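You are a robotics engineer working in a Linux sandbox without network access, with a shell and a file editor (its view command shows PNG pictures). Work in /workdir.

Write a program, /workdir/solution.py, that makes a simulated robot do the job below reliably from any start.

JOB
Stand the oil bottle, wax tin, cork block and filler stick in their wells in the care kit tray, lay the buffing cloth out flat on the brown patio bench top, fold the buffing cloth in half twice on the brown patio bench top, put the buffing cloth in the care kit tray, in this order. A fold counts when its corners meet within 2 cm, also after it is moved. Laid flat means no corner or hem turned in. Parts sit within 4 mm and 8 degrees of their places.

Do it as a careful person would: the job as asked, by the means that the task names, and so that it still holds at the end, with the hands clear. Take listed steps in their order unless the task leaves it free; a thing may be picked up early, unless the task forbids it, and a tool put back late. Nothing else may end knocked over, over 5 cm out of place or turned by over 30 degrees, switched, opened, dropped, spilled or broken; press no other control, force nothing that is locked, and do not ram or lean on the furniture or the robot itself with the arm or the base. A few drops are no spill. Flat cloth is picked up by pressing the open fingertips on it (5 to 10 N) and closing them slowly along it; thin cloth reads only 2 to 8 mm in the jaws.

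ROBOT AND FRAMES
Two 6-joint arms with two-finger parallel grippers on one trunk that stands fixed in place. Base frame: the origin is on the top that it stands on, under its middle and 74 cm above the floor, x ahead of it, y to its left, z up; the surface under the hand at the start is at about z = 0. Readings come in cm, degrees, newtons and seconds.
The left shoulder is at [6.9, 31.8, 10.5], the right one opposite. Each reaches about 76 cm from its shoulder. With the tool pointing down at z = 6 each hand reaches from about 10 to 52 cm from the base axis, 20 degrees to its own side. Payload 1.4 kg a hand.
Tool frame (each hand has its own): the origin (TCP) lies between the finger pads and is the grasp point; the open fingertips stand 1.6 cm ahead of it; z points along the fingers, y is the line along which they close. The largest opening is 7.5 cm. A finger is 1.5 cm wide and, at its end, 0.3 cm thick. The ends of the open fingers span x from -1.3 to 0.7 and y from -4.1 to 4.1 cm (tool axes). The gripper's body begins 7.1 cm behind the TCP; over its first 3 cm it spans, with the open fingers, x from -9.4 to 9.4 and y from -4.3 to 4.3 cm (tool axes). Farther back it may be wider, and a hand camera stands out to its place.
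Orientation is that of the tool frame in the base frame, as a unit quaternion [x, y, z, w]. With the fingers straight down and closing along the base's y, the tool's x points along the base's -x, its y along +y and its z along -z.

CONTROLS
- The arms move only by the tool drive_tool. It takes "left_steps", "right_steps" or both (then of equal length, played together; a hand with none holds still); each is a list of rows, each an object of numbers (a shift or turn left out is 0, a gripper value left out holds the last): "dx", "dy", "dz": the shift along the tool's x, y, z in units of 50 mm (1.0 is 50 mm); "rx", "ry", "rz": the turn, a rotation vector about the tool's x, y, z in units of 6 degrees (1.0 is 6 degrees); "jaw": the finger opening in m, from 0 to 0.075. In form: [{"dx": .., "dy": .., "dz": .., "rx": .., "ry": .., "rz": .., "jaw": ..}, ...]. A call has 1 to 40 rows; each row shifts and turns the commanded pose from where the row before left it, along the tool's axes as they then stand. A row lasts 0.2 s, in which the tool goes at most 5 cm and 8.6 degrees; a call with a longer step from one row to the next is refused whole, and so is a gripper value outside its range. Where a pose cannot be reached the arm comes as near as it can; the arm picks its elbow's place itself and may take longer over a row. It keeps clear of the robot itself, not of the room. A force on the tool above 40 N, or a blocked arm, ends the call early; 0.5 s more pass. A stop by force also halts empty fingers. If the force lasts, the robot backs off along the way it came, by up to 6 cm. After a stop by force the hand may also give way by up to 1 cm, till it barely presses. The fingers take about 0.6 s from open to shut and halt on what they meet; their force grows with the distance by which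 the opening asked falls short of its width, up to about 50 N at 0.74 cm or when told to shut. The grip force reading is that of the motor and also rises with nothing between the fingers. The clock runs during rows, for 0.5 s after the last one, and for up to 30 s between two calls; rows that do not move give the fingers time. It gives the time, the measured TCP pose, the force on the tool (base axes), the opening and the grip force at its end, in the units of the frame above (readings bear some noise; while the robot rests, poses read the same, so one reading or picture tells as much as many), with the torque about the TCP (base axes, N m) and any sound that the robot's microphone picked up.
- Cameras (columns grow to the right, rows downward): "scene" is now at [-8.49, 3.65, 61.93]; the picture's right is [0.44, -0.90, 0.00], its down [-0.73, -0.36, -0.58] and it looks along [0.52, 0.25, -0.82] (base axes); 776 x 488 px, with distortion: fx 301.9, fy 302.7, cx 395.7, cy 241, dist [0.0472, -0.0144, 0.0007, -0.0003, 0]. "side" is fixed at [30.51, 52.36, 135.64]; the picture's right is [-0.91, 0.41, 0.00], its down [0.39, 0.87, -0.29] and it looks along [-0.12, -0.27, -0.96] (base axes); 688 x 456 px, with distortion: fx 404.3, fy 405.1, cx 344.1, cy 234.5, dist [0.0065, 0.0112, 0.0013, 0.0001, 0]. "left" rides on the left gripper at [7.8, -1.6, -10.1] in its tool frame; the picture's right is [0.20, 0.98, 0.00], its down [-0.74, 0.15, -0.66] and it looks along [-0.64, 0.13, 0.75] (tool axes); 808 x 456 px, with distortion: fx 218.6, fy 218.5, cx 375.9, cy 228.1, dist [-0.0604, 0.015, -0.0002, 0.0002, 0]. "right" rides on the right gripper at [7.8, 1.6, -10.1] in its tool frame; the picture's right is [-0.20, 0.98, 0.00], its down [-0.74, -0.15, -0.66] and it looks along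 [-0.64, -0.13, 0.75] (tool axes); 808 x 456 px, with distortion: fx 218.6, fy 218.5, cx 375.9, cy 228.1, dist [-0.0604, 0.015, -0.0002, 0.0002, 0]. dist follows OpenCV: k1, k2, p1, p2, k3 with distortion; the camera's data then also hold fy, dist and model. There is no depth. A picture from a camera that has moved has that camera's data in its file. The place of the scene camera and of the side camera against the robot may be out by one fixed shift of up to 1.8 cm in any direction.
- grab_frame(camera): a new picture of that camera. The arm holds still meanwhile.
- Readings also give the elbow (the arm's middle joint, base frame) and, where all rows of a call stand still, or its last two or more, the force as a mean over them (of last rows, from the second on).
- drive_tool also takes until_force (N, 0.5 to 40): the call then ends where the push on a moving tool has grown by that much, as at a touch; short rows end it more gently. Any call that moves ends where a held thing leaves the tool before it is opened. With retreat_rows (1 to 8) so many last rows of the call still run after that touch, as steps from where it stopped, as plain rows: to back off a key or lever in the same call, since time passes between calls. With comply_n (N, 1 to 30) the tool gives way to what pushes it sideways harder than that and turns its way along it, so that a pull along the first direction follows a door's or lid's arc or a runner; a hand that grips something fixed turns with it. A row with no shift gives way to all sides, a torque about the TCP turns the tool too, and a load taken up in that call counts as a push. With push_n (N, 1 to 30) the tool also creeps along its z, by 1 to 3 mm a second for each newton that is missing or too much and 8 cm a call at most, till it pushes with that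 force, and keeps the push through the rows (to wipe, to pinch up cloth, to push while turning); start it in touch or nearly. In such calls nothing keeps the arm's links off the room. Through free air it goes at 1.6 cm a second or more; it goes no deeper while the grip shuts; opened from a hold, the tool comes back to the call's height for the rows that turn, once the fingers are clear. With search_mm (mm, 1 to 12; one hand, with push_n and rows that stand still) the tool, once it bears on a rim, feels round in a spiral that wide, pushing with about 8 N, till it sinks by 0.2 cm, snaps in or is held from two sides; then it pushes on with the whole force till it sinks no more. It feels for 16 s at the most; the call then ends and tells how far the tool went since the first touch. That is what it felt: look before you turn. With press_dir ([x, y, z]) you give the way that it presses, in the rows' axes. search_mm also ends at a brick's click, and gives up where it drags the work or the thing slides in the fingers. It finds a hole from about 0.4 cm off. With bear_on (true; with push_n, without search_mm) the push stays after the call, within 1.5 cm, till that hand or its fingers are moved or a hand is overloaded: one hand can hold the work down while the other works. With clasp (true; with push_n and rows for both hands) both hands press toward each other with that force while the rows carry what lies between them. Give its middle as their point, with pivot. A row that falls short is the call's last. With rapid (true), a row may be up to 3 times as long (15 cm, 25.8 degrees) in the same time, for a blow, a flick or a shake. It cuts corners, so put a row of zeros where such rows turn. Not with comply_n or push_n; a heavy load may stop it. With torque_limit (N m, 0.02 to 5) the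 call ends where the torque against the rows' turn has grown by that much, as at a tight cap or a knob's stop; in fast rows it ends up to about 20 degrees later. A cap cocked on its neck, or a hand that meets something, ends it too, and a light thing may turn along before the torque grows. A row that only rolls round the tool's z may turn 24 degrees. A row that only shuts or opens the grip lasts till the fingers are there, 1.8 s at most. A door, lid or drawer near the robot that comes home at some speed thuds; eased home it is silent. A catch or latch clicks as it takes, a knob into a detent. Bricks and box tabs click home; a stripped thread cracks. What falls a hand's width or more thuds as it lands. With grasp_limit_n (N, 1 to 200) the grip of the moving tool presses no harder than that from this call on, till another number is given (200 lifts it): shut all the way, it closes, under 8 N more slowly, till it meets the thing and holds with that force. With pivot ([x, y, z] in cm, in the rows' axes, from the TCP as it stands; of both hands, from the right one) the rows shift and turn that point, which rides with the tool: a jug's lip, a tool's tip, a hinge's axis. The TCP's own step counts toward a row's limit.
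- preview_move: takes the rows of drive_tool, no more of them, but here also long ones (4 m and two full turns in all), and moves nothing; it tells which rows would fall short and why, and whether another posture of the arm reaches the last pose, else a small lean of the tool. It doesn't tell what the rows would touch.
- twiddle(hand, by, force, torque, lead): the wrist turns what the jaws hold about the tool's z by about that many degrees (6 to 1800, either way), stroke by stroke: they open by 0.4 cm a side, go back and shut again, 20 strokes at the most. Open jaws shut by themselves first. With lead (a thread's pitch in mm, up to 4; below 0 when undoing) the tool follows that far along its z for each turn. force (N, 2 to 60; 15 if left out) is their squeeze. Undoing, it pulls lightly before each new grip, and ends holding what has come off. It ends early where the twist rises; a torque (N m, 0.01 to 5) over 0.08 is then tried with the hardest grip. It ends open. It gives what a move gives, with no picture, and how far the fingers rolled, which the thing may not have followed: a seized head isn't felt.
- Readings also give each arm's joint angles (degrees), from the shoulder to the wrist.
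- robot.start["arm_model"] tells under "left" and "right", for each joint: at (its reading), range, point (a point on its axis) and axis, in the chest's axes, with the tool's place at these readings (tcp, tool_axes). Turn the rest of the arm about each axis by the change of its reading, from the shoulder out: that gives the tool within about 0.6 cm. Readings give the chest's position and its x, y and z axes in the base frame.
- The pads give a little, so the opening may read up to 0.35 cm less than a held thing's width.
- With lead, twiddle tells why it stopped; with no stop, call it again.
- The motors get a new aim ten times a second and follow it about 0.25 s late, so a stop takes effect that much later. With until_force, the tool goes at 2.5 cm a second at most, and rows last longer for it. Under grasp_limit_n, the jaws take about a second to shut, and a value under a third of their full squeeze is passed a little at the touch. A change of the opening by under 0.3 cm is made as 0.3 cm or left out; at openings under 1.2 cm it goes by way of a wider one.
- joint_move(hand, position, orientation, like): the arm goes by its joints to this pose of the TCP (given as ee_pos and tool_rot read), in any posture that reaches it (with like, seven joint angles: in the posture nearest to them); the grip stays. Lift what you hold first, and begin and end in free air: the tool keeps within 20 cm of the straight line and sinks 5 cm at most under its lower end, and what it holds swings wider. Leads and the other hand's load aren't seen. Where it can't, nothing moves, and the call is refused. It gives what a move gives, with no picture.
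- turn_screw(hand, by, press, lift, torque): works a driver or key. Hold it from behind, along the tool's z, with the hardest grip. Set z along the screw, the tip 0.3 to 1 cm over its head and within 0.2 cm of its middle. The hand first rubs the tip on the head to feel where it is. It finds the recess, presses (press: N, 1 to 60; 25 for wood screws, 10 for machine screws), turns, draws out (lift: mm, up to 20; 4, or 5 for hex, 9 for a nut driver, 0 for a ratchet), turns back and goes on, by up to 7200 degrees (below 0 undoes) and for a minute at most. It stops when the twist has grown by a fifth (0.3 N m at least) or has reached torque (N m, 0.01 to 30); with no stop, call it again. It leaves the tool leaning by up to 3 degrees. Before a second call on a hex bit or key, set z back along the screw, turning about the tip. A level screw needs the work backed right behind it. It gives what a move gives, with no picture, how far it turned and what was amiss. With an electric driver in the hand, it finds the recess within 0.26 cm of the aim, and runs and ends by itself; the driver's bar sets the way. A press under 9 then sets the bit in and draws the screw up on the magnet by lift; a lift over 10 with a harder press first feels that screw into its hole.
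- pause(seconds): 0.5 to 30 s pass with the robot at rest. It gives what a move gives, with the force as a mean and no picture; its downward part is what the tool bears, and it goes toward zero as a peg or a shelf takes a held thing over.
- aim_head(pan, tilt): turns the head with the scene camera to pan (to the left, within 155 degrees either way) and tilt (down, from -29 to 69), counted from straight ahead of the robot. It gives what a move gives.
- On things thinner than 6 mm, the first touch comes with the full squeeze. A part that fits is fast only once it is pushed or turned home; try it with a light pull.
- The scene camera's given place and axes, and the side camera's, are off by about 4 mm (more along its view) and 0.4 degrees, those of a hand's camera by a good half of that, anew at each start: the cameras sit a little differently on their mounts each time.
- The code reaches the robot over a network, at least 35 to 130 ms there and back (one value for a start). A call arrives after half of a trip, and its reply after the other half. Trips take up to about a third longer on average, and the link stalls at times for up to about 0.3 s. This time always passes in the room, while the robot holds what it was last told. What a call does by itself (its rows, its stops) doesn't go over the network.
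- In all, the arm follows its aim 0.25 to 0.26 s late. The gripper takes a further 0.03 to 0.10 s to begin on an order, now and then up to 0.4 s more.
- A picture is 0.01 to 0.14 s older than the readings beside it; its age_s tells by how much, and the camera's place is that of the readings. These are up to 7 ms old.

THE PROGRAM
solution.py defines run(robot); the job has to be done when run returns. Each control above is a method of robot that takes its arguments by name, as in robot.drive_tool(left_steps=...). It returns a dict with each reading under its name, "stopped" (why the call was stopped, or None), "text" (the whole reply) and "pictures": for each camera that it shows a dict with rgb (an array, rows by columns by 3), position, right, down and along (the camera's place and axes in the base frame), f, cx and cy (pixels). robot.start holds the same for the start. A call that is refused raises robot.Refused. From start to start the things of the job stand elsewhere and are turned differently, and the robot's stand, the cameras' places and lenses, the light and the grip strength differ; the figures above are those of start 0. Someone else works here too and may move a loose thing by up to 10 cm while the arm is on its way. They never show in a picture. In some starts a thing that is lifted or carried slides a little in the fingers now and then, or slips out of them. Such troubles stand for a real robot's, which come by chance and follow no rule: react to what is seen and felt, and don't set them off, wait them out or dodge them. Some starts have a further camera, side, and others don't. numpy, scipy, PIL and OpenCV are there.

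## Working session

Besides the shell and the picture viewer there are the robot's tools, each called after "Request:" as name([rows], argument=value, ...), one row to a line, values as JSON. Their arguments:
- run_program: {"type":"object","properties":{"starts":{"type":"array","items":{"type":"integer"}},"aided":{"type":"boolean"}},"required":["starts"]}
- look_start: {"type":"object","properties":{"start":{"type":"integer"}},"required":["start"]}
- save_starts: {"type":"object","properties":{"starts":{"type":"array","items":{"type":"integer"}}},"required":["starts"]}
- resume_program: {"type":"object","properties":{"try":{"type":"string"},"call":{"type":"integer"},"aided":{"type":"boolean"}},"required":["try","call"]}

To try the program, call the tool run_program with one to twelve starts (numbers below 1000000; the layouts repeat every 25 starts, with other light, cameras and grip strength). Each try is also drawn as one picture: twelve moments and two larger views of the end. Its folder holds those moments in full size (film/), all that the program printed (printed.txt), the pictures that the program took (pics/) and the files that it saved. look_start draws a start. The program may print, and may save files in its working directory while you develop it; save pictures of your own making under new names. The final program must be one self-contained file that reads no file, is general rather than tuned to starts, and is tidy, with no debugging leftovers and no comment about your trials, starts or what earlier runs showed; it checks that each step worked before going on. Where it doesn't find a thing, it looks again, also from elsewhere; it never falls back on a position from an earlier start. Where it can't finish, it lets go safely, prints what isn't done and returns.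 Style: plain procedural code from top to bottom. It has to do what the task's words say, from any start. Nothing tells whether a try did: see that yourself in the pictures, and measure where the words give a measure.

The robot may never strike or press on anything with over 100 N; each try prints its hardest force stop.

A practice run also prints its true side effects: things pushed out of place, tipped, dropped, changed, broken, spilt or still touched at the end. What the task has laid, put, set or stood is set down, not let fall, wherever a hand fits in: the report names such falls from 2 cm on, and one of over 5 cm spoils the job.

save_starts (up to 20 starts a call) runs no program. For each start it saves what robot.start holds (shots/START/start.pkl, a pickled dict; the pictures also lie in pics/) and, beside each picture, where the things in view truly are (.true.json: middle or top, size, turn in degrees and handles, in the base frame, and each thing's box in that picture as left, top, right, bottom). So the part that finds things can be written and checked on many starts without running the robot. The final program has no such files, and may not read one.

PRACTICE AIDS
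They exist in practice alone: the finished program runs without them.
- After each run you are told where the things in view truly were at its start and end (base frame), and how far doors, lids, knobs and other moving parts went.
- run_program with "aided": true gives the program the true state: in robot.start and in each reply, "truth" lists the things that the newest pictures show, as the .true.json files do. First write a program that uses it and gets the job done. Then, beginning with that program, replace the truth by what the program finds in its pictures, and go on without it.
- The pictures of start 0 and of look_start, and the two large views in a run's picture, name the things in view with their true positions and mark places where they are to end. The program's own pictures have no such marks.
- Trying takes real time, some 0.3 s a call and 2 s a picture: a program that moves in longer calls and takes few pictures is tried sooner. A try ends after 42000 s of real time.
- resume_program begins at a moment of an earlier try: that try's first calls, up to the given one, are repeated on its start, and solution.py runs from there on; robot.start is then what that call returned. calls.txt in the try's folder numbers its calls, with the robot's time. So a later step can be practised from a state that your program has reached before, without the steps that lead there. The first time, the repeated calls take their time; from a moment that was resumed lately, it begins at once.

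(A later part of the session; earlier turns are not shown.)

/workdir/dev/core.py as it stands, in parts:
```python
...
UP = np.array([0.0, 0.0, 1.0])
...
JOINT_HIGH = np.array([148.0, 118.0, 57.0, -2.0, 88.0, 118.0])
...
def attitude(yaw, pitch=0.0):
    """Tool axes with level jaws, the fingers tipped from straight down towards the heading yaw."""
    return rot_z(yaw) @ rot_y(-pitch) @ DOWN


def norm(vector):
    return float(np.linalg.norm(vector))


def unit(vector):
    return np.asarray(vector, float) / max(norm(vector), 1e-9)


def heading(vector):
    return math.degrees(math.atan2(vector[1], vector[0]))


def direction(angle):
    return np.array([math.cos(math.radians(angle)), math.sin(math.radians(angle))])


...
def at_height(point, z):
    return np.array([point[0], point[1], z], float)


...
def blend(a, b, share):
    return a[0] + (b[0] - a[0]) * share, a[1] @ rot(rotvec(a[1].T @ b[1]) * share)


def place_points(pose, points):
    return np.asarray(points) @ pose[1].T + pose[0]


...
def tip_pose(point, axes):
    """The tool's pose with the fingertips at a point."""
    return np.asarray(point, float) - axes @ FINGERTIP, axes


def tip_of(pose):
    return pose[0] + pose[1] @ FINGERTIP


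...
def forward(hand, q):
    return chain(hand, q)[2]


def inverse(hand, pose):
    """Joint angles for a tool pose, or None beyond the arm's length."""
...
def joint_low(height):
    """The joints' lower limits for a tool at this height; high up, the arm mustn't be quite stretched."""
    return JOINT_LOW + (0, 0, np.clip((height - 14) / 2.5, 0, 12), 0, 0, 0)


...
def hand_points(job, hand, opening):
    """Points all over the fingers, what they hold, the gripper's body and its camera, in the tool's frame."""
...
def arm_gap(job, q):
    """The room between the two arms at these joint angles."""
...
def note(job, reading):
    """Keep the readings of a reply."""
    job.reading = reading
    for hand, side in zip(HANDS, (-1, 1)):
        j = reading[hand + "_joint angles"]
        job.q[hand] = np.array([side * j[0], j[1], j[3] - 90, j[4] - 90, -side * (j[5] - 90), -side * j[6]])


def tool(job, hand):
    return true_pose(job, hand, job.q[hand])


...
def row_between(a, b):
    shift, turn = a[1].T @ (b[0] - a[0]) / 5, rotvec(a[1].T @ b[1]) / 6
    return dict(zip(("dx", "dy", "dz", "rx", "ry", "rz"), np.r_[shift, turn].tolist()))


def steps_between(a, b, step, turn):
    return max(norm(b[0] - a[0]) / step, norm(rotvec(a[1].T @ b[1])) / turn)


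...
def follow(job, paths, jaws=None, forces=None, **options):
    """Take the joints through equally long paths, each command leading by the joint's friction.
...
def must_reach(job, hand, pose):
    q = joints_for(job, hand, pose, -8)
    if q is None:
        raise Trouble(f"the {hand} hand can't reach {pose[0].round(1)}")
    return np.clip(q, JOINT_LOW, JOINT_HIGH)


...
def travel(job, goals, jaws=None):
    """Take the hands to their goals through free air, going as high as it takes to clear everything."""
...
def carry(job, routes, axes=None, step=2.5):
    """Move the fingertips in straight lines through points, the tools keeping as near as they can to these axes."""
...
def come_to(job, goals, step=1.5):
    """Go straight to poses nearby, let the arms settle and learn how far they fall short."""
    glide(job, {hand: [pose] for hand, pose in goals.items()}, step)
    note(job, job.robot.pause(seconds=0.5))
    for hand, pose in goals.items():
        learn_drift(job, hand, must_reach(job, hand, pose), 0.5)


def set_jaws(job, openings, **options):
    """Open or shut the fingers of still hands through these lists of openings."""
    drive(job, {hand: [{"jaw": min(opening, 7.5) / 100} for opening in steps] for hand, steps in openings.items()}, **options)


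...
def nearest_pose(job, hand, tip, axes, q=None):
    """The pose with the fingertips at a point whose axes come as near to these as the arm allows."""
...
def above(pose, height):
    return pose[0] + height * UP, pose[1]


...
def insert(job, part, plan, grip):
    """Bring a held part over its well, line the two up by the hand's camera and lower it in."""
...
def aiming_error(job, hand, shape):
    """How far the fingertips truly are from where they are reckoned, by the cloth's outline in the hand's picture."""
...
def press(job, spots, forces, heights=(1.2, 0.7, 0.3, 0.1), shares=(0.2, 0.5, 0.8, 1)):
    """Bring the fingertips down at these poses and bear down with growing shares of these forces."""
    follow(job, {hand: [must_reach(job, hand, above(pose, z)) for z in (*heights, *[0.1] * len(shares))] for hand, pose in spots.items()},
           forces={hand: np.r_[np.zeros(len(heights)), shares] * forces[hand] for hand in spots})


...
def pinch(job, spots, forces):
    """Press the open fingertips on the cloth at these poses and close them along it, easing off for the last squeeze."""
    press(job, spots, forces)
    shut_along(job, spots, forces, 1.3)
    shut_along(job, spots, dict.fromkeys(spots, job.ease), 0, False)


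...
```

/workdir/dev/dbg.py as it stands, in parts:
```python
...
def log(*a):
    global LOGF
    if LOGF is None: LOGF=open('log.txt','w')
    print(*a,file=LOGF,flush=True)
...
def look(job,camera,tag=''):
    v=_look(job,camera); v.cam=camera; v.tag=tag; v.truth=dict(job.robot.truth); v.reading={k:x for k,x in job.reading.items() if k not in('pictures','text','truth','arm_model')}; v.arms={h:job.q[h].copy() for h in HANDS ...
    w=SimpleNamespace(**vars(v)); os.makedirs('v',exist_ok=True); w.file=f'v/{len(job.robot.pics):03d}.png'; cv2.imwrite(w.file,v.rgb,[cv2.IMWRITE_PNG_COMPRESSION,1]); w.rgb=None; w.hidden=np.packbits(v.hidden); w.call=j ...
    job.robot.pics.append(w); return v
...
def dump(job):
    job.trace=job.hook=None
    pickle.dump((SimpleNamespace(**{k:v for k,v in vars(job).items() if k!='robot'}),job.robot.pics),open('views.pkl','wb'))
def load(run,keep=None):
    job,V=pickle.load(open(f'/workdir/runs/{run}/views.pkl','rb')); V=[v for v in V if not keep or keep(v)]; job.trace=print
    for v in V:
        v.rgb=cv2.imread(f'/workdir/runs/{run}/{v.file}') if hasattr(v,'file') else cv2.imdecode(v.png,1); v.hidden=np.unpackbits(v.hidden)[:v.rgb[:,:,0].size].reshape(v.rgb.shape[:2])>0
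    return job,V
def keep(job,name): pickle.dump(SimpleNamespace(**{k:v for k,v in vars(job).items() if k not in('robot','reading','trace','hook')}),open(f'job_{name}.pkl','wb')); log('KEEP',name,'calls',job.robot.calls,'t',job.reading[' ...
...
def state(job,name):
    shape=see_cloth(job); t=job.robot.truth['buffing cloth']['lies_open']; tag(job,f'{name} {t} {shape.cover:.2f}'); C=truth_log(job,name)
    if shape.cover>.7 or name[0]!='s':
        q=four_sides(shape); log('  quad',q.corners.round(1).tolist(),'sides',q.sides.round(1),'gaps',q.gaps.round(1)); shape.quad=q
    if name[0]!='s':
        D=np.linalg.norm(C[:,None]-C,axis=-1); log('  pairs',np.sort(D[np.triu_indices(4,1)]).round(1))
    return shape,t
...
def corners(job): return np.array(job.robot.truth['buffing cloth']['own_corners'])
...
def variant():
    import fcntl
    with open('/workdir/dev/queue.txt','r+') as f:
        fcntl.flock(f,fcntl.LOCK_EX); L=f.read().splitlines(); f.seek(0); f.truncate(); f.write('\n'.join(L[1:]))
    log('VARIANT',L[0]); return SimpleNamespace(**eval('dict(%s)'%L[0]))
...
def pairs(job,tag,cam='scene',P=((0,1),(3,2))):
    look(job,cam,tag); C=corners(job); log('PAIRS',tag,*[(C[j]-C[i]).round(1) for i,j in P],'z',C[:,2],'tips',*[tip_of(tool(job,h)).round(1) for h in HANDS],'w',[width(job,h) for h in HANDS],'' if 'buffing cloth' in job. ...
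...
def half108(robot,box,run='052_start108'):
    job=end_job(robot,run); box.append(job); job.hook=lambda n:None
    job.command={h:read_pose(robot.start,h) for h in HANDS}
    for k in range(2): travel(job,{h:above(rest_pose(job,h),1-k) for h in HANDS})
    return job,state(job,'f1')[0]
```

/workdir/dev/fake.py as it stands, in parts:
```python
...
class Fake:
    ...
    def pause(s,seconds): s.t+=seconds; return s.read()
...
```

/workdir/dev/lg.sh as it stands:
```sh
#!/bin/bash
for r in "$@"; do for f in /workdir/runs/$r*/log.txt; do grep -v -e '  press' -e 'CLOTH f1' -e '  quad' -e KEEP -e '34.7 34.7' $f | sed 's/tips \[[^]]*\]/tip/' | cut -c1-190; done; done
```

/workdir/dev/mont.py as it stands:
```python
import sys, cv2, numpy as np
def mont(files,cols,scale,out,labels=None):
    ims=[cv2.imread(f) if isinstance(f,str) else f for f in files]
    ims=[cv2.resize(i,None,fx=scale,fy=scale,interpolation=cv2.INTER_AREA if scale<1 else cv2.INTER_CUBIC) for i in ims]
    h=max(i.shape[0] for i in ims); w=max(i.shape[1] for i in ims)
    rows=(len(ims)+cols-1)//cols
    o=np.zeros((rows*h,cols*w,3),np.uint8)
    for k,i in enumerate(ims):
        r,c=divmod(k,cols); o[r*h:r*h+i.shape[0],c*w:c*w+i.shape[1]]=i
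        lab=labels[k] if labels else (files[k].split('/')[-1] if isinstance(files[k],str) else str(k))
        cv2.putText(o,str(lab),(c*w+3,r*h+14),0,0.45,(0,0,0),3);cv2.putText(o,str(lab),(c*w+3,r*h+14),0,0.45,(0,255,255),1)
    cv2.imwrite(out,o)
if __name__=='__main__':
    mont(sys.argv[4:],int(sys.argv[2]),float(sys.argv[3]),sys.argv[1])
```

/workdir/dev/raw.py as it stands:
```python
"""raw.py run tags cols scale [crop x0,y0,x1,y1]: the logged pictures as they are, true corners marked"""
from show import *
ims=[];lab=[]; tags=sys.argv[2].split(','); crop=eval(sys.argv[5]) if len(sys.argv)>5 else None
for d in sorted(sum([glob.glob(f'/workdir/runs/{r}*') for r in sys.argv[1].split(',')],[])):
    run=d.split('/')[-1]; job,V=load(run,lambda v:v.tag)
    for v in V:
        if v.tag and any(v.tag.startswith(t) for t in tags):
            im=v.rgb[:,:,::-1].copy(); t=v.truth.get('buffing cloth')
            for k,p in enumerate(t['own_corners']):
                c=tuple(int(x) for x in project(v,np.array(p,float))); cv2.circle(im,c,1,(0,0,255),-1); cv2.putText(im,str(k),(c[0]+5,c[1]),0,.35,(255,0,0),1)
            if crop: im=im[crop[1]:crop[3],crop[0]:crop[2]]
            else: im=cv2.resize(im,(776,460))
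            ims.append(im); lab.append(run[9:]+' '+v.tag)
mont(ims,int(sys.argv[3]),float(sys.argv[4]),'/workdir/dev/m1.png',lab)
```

View /workdir/dev/m1.png

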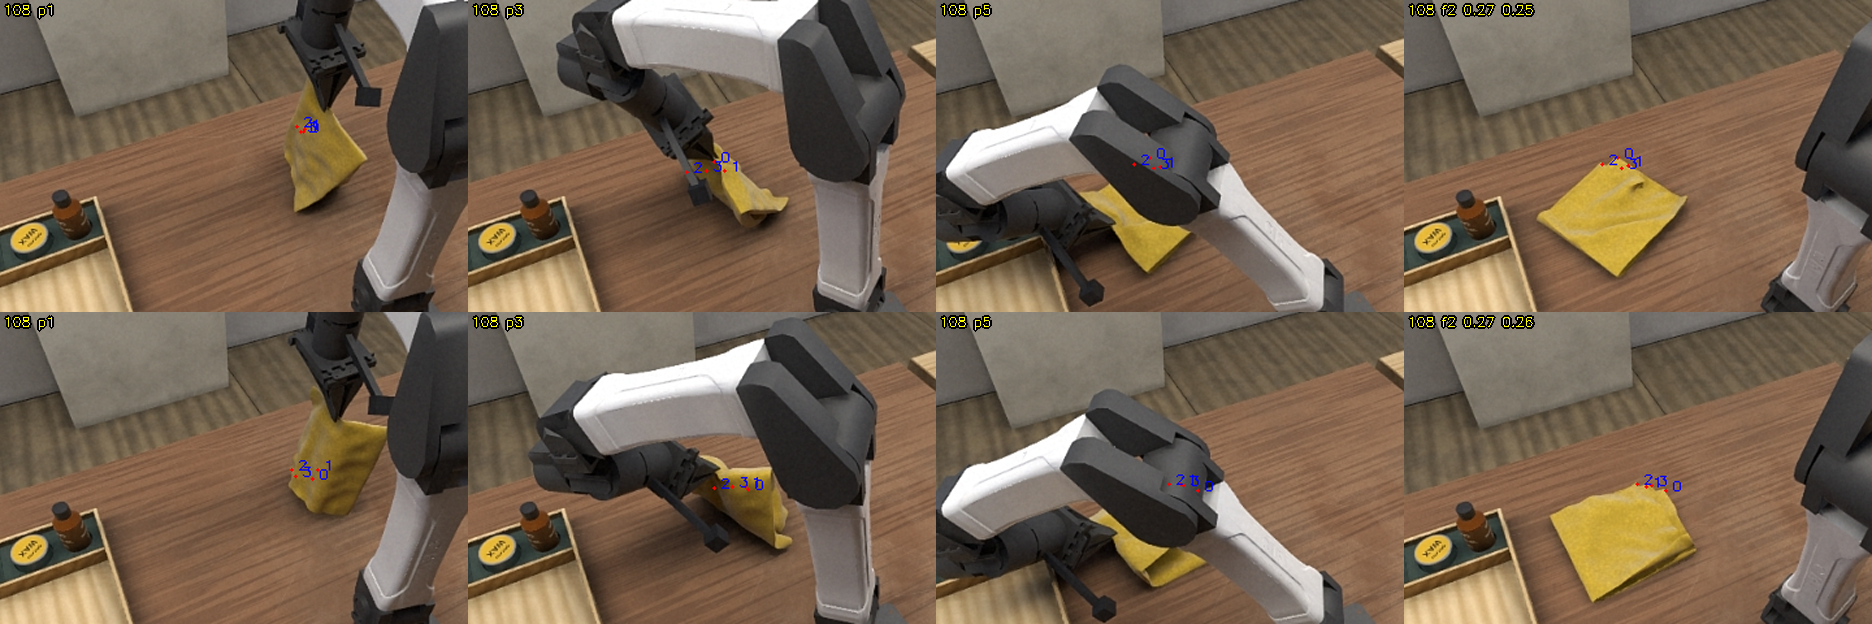

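```bash
cd /workdir
cp solution.py dev/x_fold2_onehand.py
cat > solution.py <<'E'
import sys; sys.path.insert(0,'/workdir/dev')
from dbg import *
def grab(job,shape,spots,forces,opening=4.4,aim=True):
    travel(job,{h:above(p,4) for h,p in spots.items()},dict.fromkeys(spots,opening)); note(job,job.robot.pause(seconds=.5))
    err={h:aiming_error(job,h,shape) for h in spots}
    spots={h:(p[0]-err[h],p[1]) for h,p in spots.items()}
    come_to(job,{h:above(p,1.6) for h,p in spots.items()}); pinch(job,spots,forces); job.hook('shut'); return err
def fold2(job,shape,V):
    fl,nl,nr,fr=shape.quad.corners; h='right'; u=unit(nl+fl-nr-fr); yaw=heading(u); out=direction(yaw-90)
    P=fr-V.inn*out+V.d*u
    e=grab(job,shape,{h:tip_pose(at_height(P,0),attitude(yaw,V.p0))},{h:V.force},V.op)[h]
    carry(job,{h:[at_height(P-3*u,2)-e,at_height(P-12*u,2)-e]}); P=P-12*u; job.hook('drag')
    C=corners(job); T=(C[2]+C[3])[:2]/2; u=unit(T-(C[0]+C[1])[:2]/2); yaw=heading(u); out=direction(yaw-90); T=T-V.inn*out-V.d*u; L=norm(T-P); log('L',L,'yaw',yaw)
    for k,(s,z,t) in enumerate(V.path):
        carry(job,{h:[at_height(P+s*(T-P),z)-e]},{h:attitude(yaw,t)},step=2.5); job.hook('p%d'%k)
    set_jaws(job,{h:[V.rel]}); job.hook('open')
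    carry(job,{h:[tip_of(tool(job,h))+at_height(4*u,5)]},step=2)
@guarded
def run(robot,box):
    V=variant(); job,shape=half108(robot,box); job.ease=V.ease
    job.hook=lambda n:(pairs(job,n,P=((0,1),(0,2),(0,3))),look(job,'right','r'))
    fold2(job,shape,V); shape,t=state(job,'f2'); keep(job,'quarter')
E
cat > dev/queue.txt <<'E'
inn=6,d=2,p0=24,op=4.4,rel=5,force=26.,ease=10,path=((.12,6,0),(.3,11.5,-25),(.5,14.5,-55),(.75,11.5,-60),(.95,5.5,-58))
inn=8.5,d=2,p0=24,op=4.4,rel=5,force=26.,ease=10,path=((.12,6,0),(.3,11.5,-25),(.5,14.5,-55),(.75,11.5,-60),(.95,5.5,-58))
E
```

```text
(no output)
```

Request:
resume_program(try="052_start108", call=272, aided=true)

```text
start 108: the program ran to its end; ended at 594 s after 39 calls; force stops 0; side effects: none; picture: runs/074_start108/film.png
truly, at the start (base frame, cm): worktop oil bottle middle [42.6, 29.3, 5.2], turned 31.0 degrees; wax tin middle [42.1, -13.8, 1.9], turned 126.0 degrees; cork block middle [50.9, 5.6, 1.9], turned 99.0 degrees; filler stick middle [49.2, 17.9, 3.4], turned 178.0 degrees; buffing cloth middle [1.6, 58.6, 2.2], its own corners [[14.3, 62.4, 0.4], [2.4, 64.9, 0.1], [-9.1, 63.7, 0.1], [-3.6, 49.6, 0.1]], 21% lying open; brown patio bench top top [22.0, -20.0, 0.0], turned -90.0 degrees; care kit tray top [23.6, 12.0, 0.6], turned -90.0 degrees; care kit tray middle [27.5, 12.0, 1.8], turned 90.0 degrees
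truly, at the end (base frame, cm): worktop oil bottle middle [39.8, 3.3, 5.8], turned -74.0 degrees; wax tin middle [39.6, 9.8, 2.5], turned 128.0 degrees; cork block middle [39.6, 17.0, 2.5], turned -90.0 degrees; filler stick middle [39.7, 21.9, 4.0], turned -169.0 degrees; buffing cloth middle [35.6, -27.8, 0.7], its own corners [[47.9, -43.1, 0.4], [40.5, -18.6, 0.6], [43.6, -18.1, 0.9], [41.5, -16.5, 0.1]], 35% lying open; brown patio bench top top [22.0, -20.0, 0.0], turned -90.0 degrees; care kit tray top [23.5, 12.0, 0.6], turned -90.0 degrees; care kit carton middle [-0.5, -66.0, 5.5], turned 96.0 degrees
```

Request:
resume_program(try="052_start108", call=272, aided=true)

```text
start 108: the program ran to its end; ended at 595 s after 40 calls; force stops 0; side effects: none; picture: runs/075_start108/film.png
truly, at the start (base frame, cm): worktop oil bottle middle [42.6, 29.3, 5.2], turned 31.0 degrees; wax tin middle [42.1, -13.8, 1.9], turned 126.0 degrees; cork block middle [50.9, 5.6, 1.9], turned 99.0 degrees; filler stick middle [49.2, 17.9, 3.4], turned 178.0 degrees; buffing cloth middle [1.6, 58.6, 2.2], its own corners [[14.3, 62.4, 0.4], [2.4, 64.9, 0.1], [-9.1, 63.7, 0.1], [-3.6, 49.6, 0.1]], 21% lying open; brown patio bench top top [22.0, -20.0, 0.0], turned -90.0 degrees; care kit tray top [23.6, 12.0, 0.6], turned -90.0 degrees; care kit tray middle [27.5, 12.0, 1.8], turned 90.0 degrees
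truly, at the end (base frame, cm): worktop oil bottle middle [39.5, 3.4, 5.8], turned -77.0 degrees; wax tin middle [39.6, 9.8, 2.5], turned 128.0 degrees; cork block middle [39.6, 17.0, 2.5], turned -90.0 degrees; filler stick middle [39.7, 21.9, 4.0], turned -169.0 degrees; buffing cloth middle [32.7, -25.2, 0.9], its own corners [[34.3, -27.6, 0.7], [34.7, -26.7, 1.1], [42.0, -17.9, 1.1], [41.0, -17.8, 0.1]], 23% lying open; brown patio bench top top [22.0, -20.0, 0.0], turned -90.0 degrees; care kit tray top [23.5, 12.0, 0.6], turned -90.0 degrees; care kit carton middle [-0.5, -66.0, 5.5], turned 96.0 degrees
```

```bash
cd /workdir; dev/lg.sh 074 075; cd dev; python3 raw.py 074,075 r 4 0.6
```

```text
VARIANT inn=6,d=2,p0=24,op=4.4,rel=5,force=26.,ease=10,path=((.12,6,0),(.3,11.5,-25),(.5,14.5,-55),(.75,11.5,-60),(.95,5.5,-58))
aim right [ 0.19 -0.34 -0.02] [-0.05 -0.01 -0.21] 20 0.5
STOPPED drive_tool stopped in row 2 (right hand): the held thing left the tool; the comma
  pinch right [ 35.8 -37.7] yaw 90 tilt 24 off [-0.5 -0.2 -0. ] w 0.29
PAIRS shut [0.8 2.3 1. ] [ 3.4 33.8  0.4] [ 2.5 33.9 -0.5] z [0.6 1.6 1.  0.1] tip [ 35.4 -37.9  -0. ] w [4.03, 0.29] 
PAIRS drag [-2.9  0.4  1.7] [ 0.9 32.8  0.5] [-1.2 34.5 -0.2] z [0.3 2.  0.8 0.1] tip [ 35.8 -49.7   1.8] w [4.03, 0.26] 
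L 31.032630134617026 yaw 87.68541252965906
PAIRS p0 [-3.3  5.3  6. ] [ 0.9 32.7  0.5] [-1.2 34.4 -0.2] z [0.3 6.3 0.8 0.1] tip [ 35.7 -46.    5.7] w [4.03, 0.26] 
PAIRS p1 [-3.2 11.4 10.8] [ 0.9 32.7  0.5] [-1.2 34.4 -0.2] z [ 0.3 11.1  0.8  0.1] tip [ 35.8 -40.2  10.8] w [4.03, 0.26] 
PAIRS p2 [-3.3 17.8 13.3] [ 0.8 32.7  0.2] [-1.3 34.4 -0.5] z [ 0.6 13.9  0.8  0.1] tip [ 35.8 -34.2  14. ] w [4.03, 0.26] 
PAIRS p3 [-6.5 19.5 10.9] [-2.9 26.7  0.3] [-5.  28.4 -0.4] z [ 0.5 11.4  0.8  0.1] tip [ 36.1 -26.7  11.3] w [4.03, 0.26] 
PAIRS p4 [-8.1 24.6  4.4] [-4.3 25.   0.4] [-6.4 26.6 -0.3] z [0.4 4.8 0.8 0.1] tip [ 36.3 -20.5   5.6] w [4.03, 0.26] 
PAIRS open [-7.2 24.3  0.5] [-4.3 24.9  0.5] [-6.4 26.6 -0.3] z [0.4 0.9 0.9 0.1] tip [ 36.3 -20.5   5.5] w [4.03, 5.02] 
CLOTH f2  [[47.9, -43.1, 0.4], [40.5, -18.6, 0.6], [43.6, -18.1, 0.9], [41.5, -16.5, 0.1]] 0.35 t 594.3 calls 39
  pairs [ 2.4  2.8  3.2 25.4 25.6 27.4]
VARIANT inn=8.5,d=2,p0=24,op=4.4,rel=5,force=26.,ease=10,path=((.12,6,0),(.3,11.5,-25),(.5,14.5,-55),(.75,11.5,-60),(.95,5.5,-58))
aim right [ 1.07  0.32 -0.76] [-0.04 -0.05  0.07] 27 0.6
STOPPED drive_tool stopped in row 7 (right hand): the held thing left the tool; the comma
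  pinch right [ 32.5 -38.4] yaw 90 tilt 24 off [-0.4  0.  -0.1] w 0.41
PAIRS shut [ 0.9  0.1 -0.1] [ 3.8 35.3  0.4] [ 2.9 35.4 -0.5] z [0.6 0.5 1.  0.1] tip [ 32.1 -38.4  -0.1] w [4.03, 0.41] 
PAIRS drag [0.1 0.  0.3] [ 3.  35.3  0.9] [ 2.1 35.4  0. ] z [0.1 0.4 1.  0.1] tip [ 32.1 -50.1   1.2] w [4.03, 0.32] 
L 30.928134048533526 yaw 85.95469990583099
PAIRS p0 [0.2 0.2 0.2] [ 7.1 32.7  0.9] [ 6.1 32.8  0. ] z [0.1 0.3 1.  0.1] tip [ 32.  -46.6   5.4] w [4.03, 0.32] 
PAIRS p1 [-0.3  0.1  1.4] [ 8.7 27.7 -2.8] [ 7.7 27.8 -3.7] z [3.8 5.2 1.  0.1] tip [ 31.9 -40.9  10.4] w [4.03, 0.32] 
PAIRS p2 [-0.5  0.6  1.6] [ 8.6 23.4 -7.5] [ 7.6 23.5 -8.4] z [ 8.5 10.1  1.   0.1] tip [ 31.8 -34.9  13.6] w [4.03, 0.32] 
PAIRS p3 [-0.4  0.8  1.4] [ 8.4 15.5 -4.6] [ 7.4 15.6 -5.5] z [5.6 7.  1.  0.1] tip [ 31.8 -27.2  10.8] w [4.03, 0.32] 
PAIRS p4 [0.3 0.8 1. ] [8.1 9.6 0.2] [ 7.1  9.7 -0.7] z [0.8 1.8 1.  0.1] tip [ 31.5 -21.1   4.9] w [4.03, 0.32] 
PAIRS open [0.4 0.9 0.4] [7.7 9.7 0.4] [ 6.7  9.8 -0.6] z [0.7 1.1 1.1 0.1] tip [ 31.6 -21.    4.9] w [4.03, 4.96] 
CLOTH f2  [[34.3, -27.6, 0.7], [34.7, -26.7, 1.1], [42.0, -17.9, 1.1], [41.0, -17.8, 0.1]] 0.23 t 594.9 calls 40
  pairs [ 1.1  1.4 10.9 11.4 11.9 12.4]
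```

View /workdir/dev/m1.png

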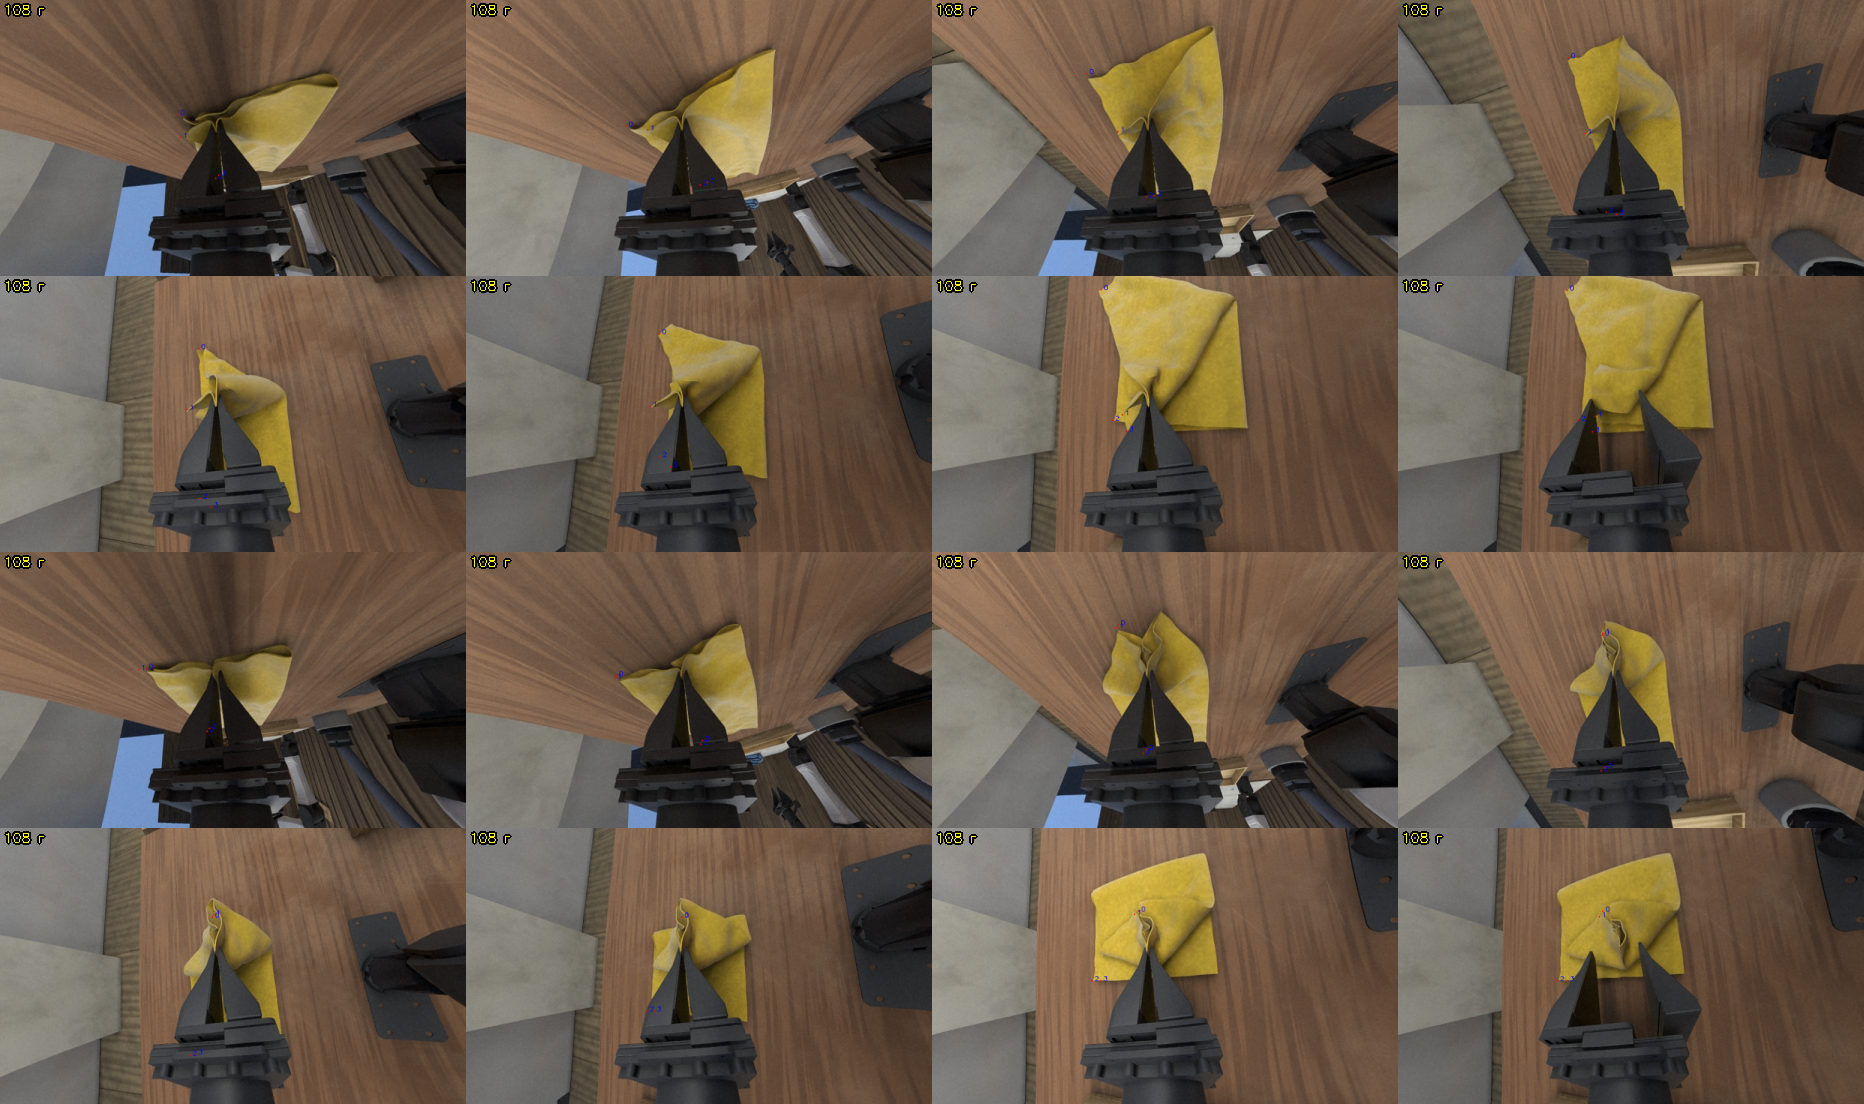

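```bash
cd /workdir
cat > solution.py <<'E'
import sys; sys.path.insert(0,'/workdir/dev')
from dbg import *
def swivel(job,h,a,b,force,op):
    travel(job,{h:above(a,4)},{h:op}); come_to(job,{h:above(a,1.6)}); press(job,{h:a},{h:force})
    n=int(steps_between(a,b,1.5,4))+1
    for part in np.array_split(np.arange(1,n+1)/n,2):
        follow(job,{h:[must_reach(job,h,above(blend(a,b,s),.1)) for s in part]},forces={h:[force]*len(part)}); job.hook('tw'); log('   F',job.reading[h+'_force'])
    carry(job,{h:[tip_of(tool(job,h))+6*UP]},step=2)
@guarded
def run(robot,box):
    V=variant(); job,shape=half108(robot,box)
    job.hook=lambda n:(pairs(job,n,P=((0,1),(3,2),(0,3))),look(job,'right','r'))
    fl,nl,nr,fr=shape.quad.corners; C,O=(nl+nr)/2,(fl+fr)/2; M=C+V.frac*(O-C); yaw=heading(O-C)
    T=np.array(V.to)
    swivel(job,'right',tip_pose(at_height(M,0),attitude(yaw+V.y0)),tip_pose(at_height(T,0),attitude(V.y0+V.turn)),V.force,7.4)
    shape,t=state(job,'f1b'); keep(job,'turned')
E
cat > dev/queue.txt <<'E'
frac=.45,y0=0,turn=-92,force=8.,to=(33,-21)
E
```

```text
(no output)
```

Request:
resume_program(try="052_start108", call=272, aided=true)

```text
start 108: the program ran to its end; ended at 569 s after 16 calls; force stops 0; side effects: none; picture: runs/076_start108/film.png
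truly, at the start (base frame, cm): worktop oil bottle middle [42.6, 29.3, 5.2], turned 31.0 degrees; wax tin middle [42.1, -13.8, 1.9], turned 126.0 degrees; cork block middle [50.9, 5.6, 1.9], turned 99.0 degrees; filler stick middle [49.2, 17.9, 3.4], turned 178.0 degrees; buffing cloth middle [1.6, 58.6, 2.2], its own corners [[14.3, 62.4, 0.4], [2.4, 64.9, 0.1], [-9.1, 63.7, 0.1], [-3.6, 49.6, 0.1]], 21% lying open; brown patio bench top top [22.0, -20.0, 0.0], turned -90.0 degrees; care kit tray top [23.6, 12.0, 0.6], turned -90.0 degrees; care kit tray middle [27.5, 12.0, 1.8], turned 90.0 degrees
truly, at the end (base frame, cm): worktop oil bottle middle [39.5, 3.4, 5.8], turned -77.0 degrees; wax tin middle [39.6, 9.8, 2.5], turned 128.0 degrees; cork block middle [39.6, 17.0, 2.5], turned -90.0 degrees; filler stick middle [39.7, 21.9, 4.0], turned -169.0 degrees; buffing cloth middle [33.8, -22.5, 0.6], its own corners [[27.8, -37.9, 0.1], [28.5, -38.1, 0.2], [51.7, -22.3, 0.8], [51.3, -21.3, 0.1]], 45% lying open; brown patio bench top top [22.0, -20.0, 0.0], turned -90.0 degrees; care kit tray top [23.5, 12.0, 0.6], turned -90.0 degrees; care kit carton middle [-0.5, -66.0, 5.5], turned 96.0 degrees
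```

```bash
cd /workdir; dev/lg.sh 076; grep quad runs/076*/log.txt; cd dev; python3 show.py 076 f1,tw 4 1.3
```

```text
VARIANT frac=.45,y0=0,turn=-92,force=8.,to=(33,-21)
PAIRS tw [ 0.8 -0.1  0.1] [ 0.8 -0.6  0.9] [17.  27.7  0. ] z [0.1 0.2 1.  0.1] tip [ 32.1 -22.1  -0.1] w [4.03, 7.39] 
   F [2.7, 2.2, 6.4]
PAIRS tw [ 0.6 -0.1  0.1] [ 0.4 -0.9  0.7] [23.4 16.8  0. ] z [0.1 0.2 0.8 0.1] tip [ 32.  -21.1  -0.2] w [4.03, 7.39] 
   F [3.6, 0.0, 6.1]
  pairs [ 0.7  1.3 28.1 28.3 28.5 28.8]
  quad [[42.5, -5.400000095367432], [25.0, -5.400000095367432], [25.0, -40.70000076293945], [42.0, -40.099998474121094]] sides [17.5 35.3 17.  34.7] gaps [0.2 0.3 1.6 0.8]
  quad [[44.29999923706055, -6.5], [14.300000190734863, -24.799999237060547], [27.5, -37.599998474121094], [52.599998474121094, -20.299999237060547]] sides [35.1 18.3 30.5 16.1] gaps [1.  2.8 0.6 0.7]
```

View /workdir/dev/m1.png

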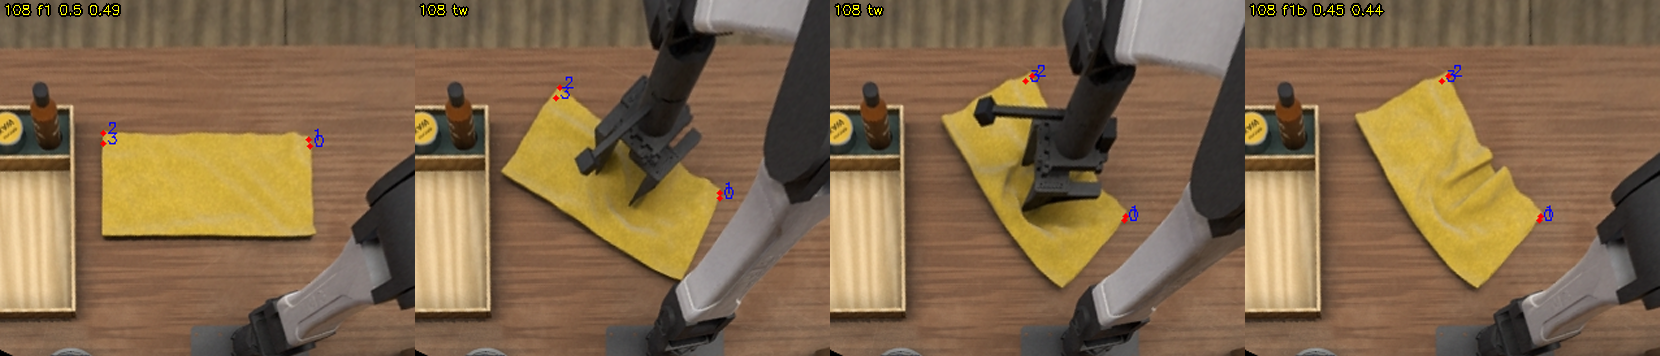

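```bash
cd /workdir
cat > solution.py <<'E'
import sys,re; sys.path.insert(0,'/workdir/dev')
from dbg import *
@guarded
def run(robot,box):
    job,shape=half108(robot,box); rng=np.random.default_rng(0); out=[]
    for L,yaw,pitch in (((31,-12,4),-90,10),((31,-12,4),-90,22),((31,-12,4),-90,34),((31,-12,19),-90,30),((50,-12,19),-70,50),((34,-10,6),0,15),((40,-7,33),0,60),((27,-19,5),-90,30),((27,-19,5),-30,38),((24,-8,6),-140,0)):
      try:
        travel(job,{'left':nearest_pose(job,'left',np.array(L,float),attitude(yaw,pitch))}); note(job,job.robot.pause(seconds=.5))
        ql=job.q['left'].copy(); n=0
        for k in range(600):
            a=rng.uniform(-110,10) if k>=12 else -90; ry=rng.uniform(-110,110) if k>=12 else (90,0)[k//6]; rp=(rng.uniform(-25,40) if L[2]<25 else rng.uniform(35,70)) if k>=12 else (k%6)*8; dz=rng.uniform(-3,5)*(k>=12)
            ds=np.arange(28,5,-1.)
            poses=[tip_pose(np.array(L)+at_height(d*direction(a),dz),attitude(ry,rp)) for d in ds]
            qs=[inverse('right',p) for p in poses]
            ok=[q is not None and np.all(q>joint_low(p[0][2])+3) and np.all(q<JOINT_HIGH-3) for p,q in zip(poses,qs)]
            if not all(ok[:14]) or arm_gap(job,{'left':ql,'right':qs[0]})<5: continue
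            m=ok.index(False) if False in ok else len(ok); poses=poses[:m]; qs=qs[:m]
            q0=inverse('right',job.command['right']); pre=[forward('right',q) for q in np.linspace(q0,qs[0],7)[1:-1]]
            P=[job.command['right']]+pre+poses
            try: r=robot.preview_move(right_steps=[row_between(x,y) for x,y in zip(P,P[1:])])
            except Exception as e: log('ERR',str(e)[:200]); continue
            t=r['text'] if isinstance(r,dict) else str(r)
            out.append((ql,qs,t,(L,yaw,pitch,a,ry,rp,dz))); n+=1
            if n>=40: break
      except Exception as e: log('EXC',L,str(e)[:200])
      pickle.dump(out,open('prev.pkl','wb'))
E
```

```text
(no output)
```

Request:
resume_program(try="052_start108", call=272, aided=true)

```text
start 108: the program ran to its end; ended at 637 s after 400 calls; force stops 0; side effects: none; picture: runs/077_start108/film.png
truly, at the start (base frame, cm): worktop oil bottle middle [42.6, 29.3, 5.2], turned 31.0 degrees; wax tin middle [42.1, -13.8, 1.9], turned 126.0 degrees; cork block middle [50.9, 5.6, 1.9], turned 99.0 degrees; filler stick middle [49.2, 17.9, 3.4], turned 178.0 degrees; buffing cloth middle [1.6, 58.6, 2.2], its own corners [[14.3, 62.4, 0.4], [2.4, 64.9, 0.1], [-9.1, 63.7, 0.1], [-3.6, 49.6, 0.1]], 21% lying open; brown patio bench top top [22.0, -20.0, 0.0], turned -90.0 degrees; care kit tray top [23.6, 12.0, 0.6], turned -90.0 degrees; care kit tray middle [27.5, 12.0, 1.8], turned 90.0 degrees
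truly, at the end (base frame, cm): worktop oil bottle middle [39.5, 3.4, 5.8], turned -77.0 degrees; wax tin middle [39.6, 9.8, 2.5], turned 128.0 degrees; cork block middle [39.6, 17.0, 2.5], turned -90.0 degrees; filler stick middle [39.7, 21.9, 4.0], turned -169.0 degrees; buffing cloth middle [32.8, -23.0, 0.3], its own corners [[40.4, -40.6, 0.1], [41.3, -40.3, 0.2], [41.8, -5.6, 1.0], [40.9, -5.6, 0.1]], 50% lying open; brown patio bench top top [22.0, -20.0, 0.0], turned -90.0 degrees; care kit tray top [23.5, 12.0, 0.6], turned -90.0 degrees; care kit tray middle [27.5, 12.0, 1.8], turned 90.0 degrees; care kit carton middle [-0.5, -66.0, 5.5], turned 96.0 degrees
```

```bash
cd /workdir; dev/lg.sh 077; cat > dev/t60.py <<'E'
from dbg import *
import re
D=pickle.load(open('/workdir/runs/077_start108/prev.pkl','rb')); job,_=load('077_start108',lambda v:False)
print(len(D)); print(D[0][2][:900]); print(D[30][2][:900])
E
cd dev; python3 t60.py
```

```text
377
right hand would fall short: row 16, 17, 18, 19, 20, 21, 22, 23, 24, 25, 26, 27, 28 (row 16: the arm would meet the other arm; short by 1.1 cm and 0.0 degrees; no clear posture reaches the last pose from here)
right hand would fall short: row 17, 18, 19, 20, 21, 22, 23, 24, 25, 26, 27, 28 (row 17: the arm would meet the other arm; short by 1.0 cm and 0.0 degrees; no clear posture reaches the last pose from here; it does with the tool turned by [23.0, -13.0, 13.0] degrees about the base axes)
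```

```bash
cd /workdir/dev; cat > t60.py <<'E'
from dbg import *
import re
D=pickle.load(open('/workdir/runs/077_start108/prev.pkl','rb')); job,_=load('077_start108',lambda v:False)
def cloud(h,q):
    P=place_points(forward(h,q),hand_points(job,h,4)); return P
last=None; R=[]
for ql,qs,t,(L,yaw,pitch,a,ry,rp,dz) in D:
    m=re.search(r'\(row (\d+): ([^;]*);',t); row=int(m.group(1)) if m else None
    k=None if row is None else row-6
    why=m.group(2) if m else 'ok'
    if k is not None and k>=1 and 'other arm' in why:
        q=qs[k]; g=arm_gap(job,{'left':ql,'right':q}); d=np.linalg.norm(cloud('left',ql)[:,None]-cloud('right',q),axis=-1).min(); R.append((ql,qs[k-1],q,g,d))
    else: g=d=np.nan
    if a==-90: print(L,yaw,pitch,'| right',ry,rp,'first bad at',None if k is None else 28-k,why[:30],round(g,1),round(d,1))
G=np.array([r[3:] for r in R]); print(len(R),np.percentile(G,[0,5,25,50,75,95,100],axis=0).T)
pickle.dump(R,open('t60.pkl','wb'))
E
python3 t60.py | awk '{print}' | cut -c1-120
```

```text
(31, -12, 4) -90 10 | right 90 0 first bad at 18 the arm would meet the other a -2.3 1.2
(31, -12, 4) -90 10 | right 90 8 first bad at 16 the arm would meet the other a -2.5 0.2
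(31, -12, 4) -90 10 | right 90 16 first bad at 13 the arm would meet the other a -3.6 0.7
(31, -12, 4) -90 10 | right 0 0 first bad at 12 the arm would meet the other a -2.0 0.6
(31, -12, 4) -90 10 | right 0 8 first bad at 13 the arm would meet the other a -2.0 1.0
(31, -12, 4) -90 10 | right 0 16 first bad at 12 the arm would meet the other a -3.5 0.3
(31, -12, 4) -90 10 | right 0 24 first bad at 13 the arm would meet the other a -2.8 0.6
(31, -12, 4) -90 10 | right 0 32 first bad at 14 the arm would meet the other a -1.8 1.0
(31, -12, 4) -90 22 | right 90 0 first bad at 14 the arm would meet the other a -3.2 0.2
(31, -12, 4) -90 22 | right 90 8 first bad at 11 the arm would meet the other a -4.5 0.3
(31, -12, 4) -90 22 | right 90 16 first bad at 9 the arm would meet the other a -4.6 0.2
(31, -12, 4) -90 22 | right 0 0 first bad at 9 the arm would meet the other a -2.1 0.5
(31, -12, 4) -90 22 | right 0 8 first bad at 9 the arm would meet the other a -3.0 0.6
(31, -12, 4) -90 22 | right 0 16 first bad at 9 the arm would meet the other a -3.6 0.7
(31, -12, 4) -90 22 | right 0 24 first bad at 10 the arm would meet the other a -2.9 0.5
(31, -12, 4) -90 22 | right 0 32 first bad at 10 the arm would meet the other a -2.8 0.6
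(31, -12, 4) -90 34 | right 90 0 first bad at 10 the arm would meet the other a -4.4 0.2
(31, -12, 4) -90 34 | right 90 8 first bad at 7 the arm would meet the other a -5.7 0.4
(31, -12, 4) -90 34 | right 90 16 first bad at None ok nan nan
(31, -12, 4) -90 34 | right 0 0 first bad at None ok nan nan
(31, -12, 4) -90 34 | right 0 8 first bad at None ok nan nan
(31, -12, 4) -90 34 | right 0 16 first bad at None ok nan nan
(31, -12, 4) -90 34 | right 0 24 first bad at 6 the arm would meet the other a -4.1 0.4
(31, -12, 4) -90 34 | right 0 32 first bad at 6 the arm would meet the other a -4.0 0.4
(31, -12, 19) -90 30 | right 0 16 first bad at 7 the arm would meet the other a -3.4 0.3
(31, -12, 19) -90 30 | right 0 24 first bad at 8 the arm would meet the other a -2.7 0.6
(31, -12, 19) -90 30 | right 0 32 first bad at 9 the arm would meet the other a -1.6 0.6
(31, -12, 19) -90 30 | right 0 40 first bad at 6 the arm would meet the other a -4.0 0.2
(50, -12, 19) -70 50 | right 0 24 first bad at None ok nan nan
(50, -12, 19) -70 50 | right 0 32 first bad at None ok nan nan
(50, -12, 19) -70 50 | right 0 40 first bad at None ok nan nan
(34, -10, 6) 0 15 | right 90 0 first bad at 17 the arm would meet the other a -1.2 1.8
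(34, -10, 6) 0 15 | right 90 8 first bad at 14 the arm would meet the other a -2.4 0.2
(34, -10, 6) 0 15 | right 90 16 first bad at 12 the arm would meet the other a -2.6 0.5
(34, -10, 6) 0 15 | right 90 24 first bad at 9 the arm would meet the other a -3.7 0.4
(34, -10, 6) 0 15 | right 0 0 first bad at 11 the arm would meet the other a -1.6 0.9
(34, -10, 6) 0 15 | right 0 8 first bad at 12 the arm would meet the other a -1.3 1.8
(34, -10, 6) 0 15 | right 0 16 first bad at 12 the arm would meet the other a -1.7 1.4
(34, -10, 6) 0 15 | right 0 24 first bad at 13 the arm would meet the other a -0.7 2.5
(34, -10, 6) 0 15 | right 0 32 first bad at 13 the arm would meet the other a -0.5 2.7
(34, -10, 6) 0 15 | right 0 40 first bad at 13 the arm would meet the other a -0.0 2.7
(27, -19, 5) -90 30 | right 0 0 first bad at None ok nan nan
(27, -19, 5) -90 30 | right 0 8 first bad at 6 the arm would meet the other a -3.8 0.3
(27, -19, 5) -90 30 | right 0 16 first bad at 7 the arm would meet the other a -3.5 0.6
(27, -19, 5) -90 30 | right 0 24 first bad at 7 the arm would meet the other a -3.8 0.6
(27, -19, 5) -30 38 | right 0 0 first bad at None ok nan nan
(27, -19, 5) -30 38 | right 0 8 first bad at None ok nan nan
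(27, -19, 5) -30 38 | right 0 16 first bad at 6 the arm would meet the other a -3.1 0.3
(27, -19, 5) -30 38 | right 0 24 first bad at 7 the arm would meet the other a -3.3 0.3
(24, -8, 6) -140 0 | right 90 0 first bad at 19 the arm would meet the other a -0.9 1.3
(24, -8, 6) -140 0 | right 90 8 first bad at 16 the arm would meet the other a -2.0 0.2
(24, -8, 6) -140 0 | right 90 16 first bad at 14 the arm would meet the other a -2.1 0.8
(24, -8, 6) -140 0 | right 0 0 first bad at 11 the arm would meet the other a -2.6 0.4
(24, -8, 6) -140 0 | right 0 8 first bad at 14 the arm would meet the other a 0.0 1.7
(24, -8, 6) -140 0 | right 0 16 first bad at 15 the arm would meet the other a -0.1 1.1
(24, -8, 6) -140 0 | right 0 24 first bad at 28 the arm would meet the robot's nan nan
248 [[-8.29 -5.32 -3.67 -2.58 -1.53 -0.01  1.19]
 [ 0.03  0.17  0.32  0.45  0.68  1.62  3.63]]
```

```bash
cd /workdir; for r in 057 058; do echo == $r; grep -v -e '  press' -e CLOTH -e quad runs/$r*/log.txt | cut -c1-260 | tail -22; tail -4 runs/$r*/calls.txt | cut -c1-200; done
```

```text
== 057
VARIANT yaw=0,force=16,op=7,inset=2.5,n=7,pitch=0
  pairs [ 1.   1.3 34.7 34.7 35.  35. ]
aim right [ 0.74  0.31 -0.34] [ 0.24 -0.11 -0.93] 51 0.5
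    6.0 5.89 [ 0.5  0.5 -0.5 -0.4] 17.7
    5.1 4.93 [ 1.2  1.2 -1.2 -1.1] 16.4
    4.2 3.97 [ 1.8  1.8 -1.8 -1.6] 16.5
    3.2 3.25 [ 2.2  2.3 -2.3 -2.1] 17.0
    2.2 2.32 [ 2.5  2.6 -2.7 -2.5] 17.2
    1.3 1.39 [ 2.9  3.2 -3.3 -3.1] 18.6
    0 0.38 [ 3.   3.3 -3.6 -3.4] 18.0
RESULT w 0.38 0.35 closing moved [ 3.   3.3 -3.6 -3.4] lift moved [ 4.6  5.7 -7.8 -7.5]
297 568.9 s grab_frame
298 571.0 s drive_tool
299 571.0 s grab_frame
300 571.2 s grab_frame
== 058
VARIANT force=(8,16),ease=4,ci=1.2,oi=2.0,way=-20,z=5.5
  pairs [ 1.2  1.4 34.4 35.  35.2 35.8]
SHORT ['right hand out of reach, approached as far as the arm can: row 36 (row 36: the arm would meet the other arm; short by 1.5 cm and 0.0 degrees)'] [[25.0, -20.0, 7.0], [40.0, -27.0, 9.0]] [[75.0, 40.0, 0.0, 67.0, 43.0, 117.0, 38.0], [-1.0, 29.0, 0.0, 78.0
FAILED grab
    travel(job,{h:above(p,4) for h,p in spots.items()},dict.fromkeys(spots,opening)); note(job,job.robot.pause(seconds=.5))
    ~~~~~~^^^^^^^^^^^^^^^^^^^^^^^^^^^^^^^^^^^^^^^^^^^^^^^^^^^^^^^^^^^^^^^^^^^^^^^^^^
  File "/workdir/dev/core.py", line 731, in travel
    follow(job, paths, jaws)
    ~~~~~~^^^^^^^^^^^^^^^^^^
  File "/workdir/dev/core.py", line 651, in follow
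    send(job, commands, jaws, **options)
    ~~~~^^^^^^^^^^^^^^^^^^^^^^^^^^^^^^^^
  File "/workdir/dev/core.py", line 619, in send
    drive(job, {hand: rows[hand][first:first + 40] for hand in rows}, **options)
    ~~~~~^^^^^^^^^^^^^^^^^^^^^^^^^^^^^^^^^^^^^^^^^^^^^^^^^^^^^^^^^^^^^^^^^^^^^^^
  File "/workdir/dev/core.py", line 600, in drive
    raise Trouble(problem)
core.Trouble: right hand out of reach, approached as far as the arm can: row 36 (row 36: the arm would meet the other arm; short by 1.5 cm and 0.0 degrees)

273 551.7 s drive_tool
274 552.7 s drive_tool
275 552.8 s grab_frame
276 560.8 s drive_tool
```

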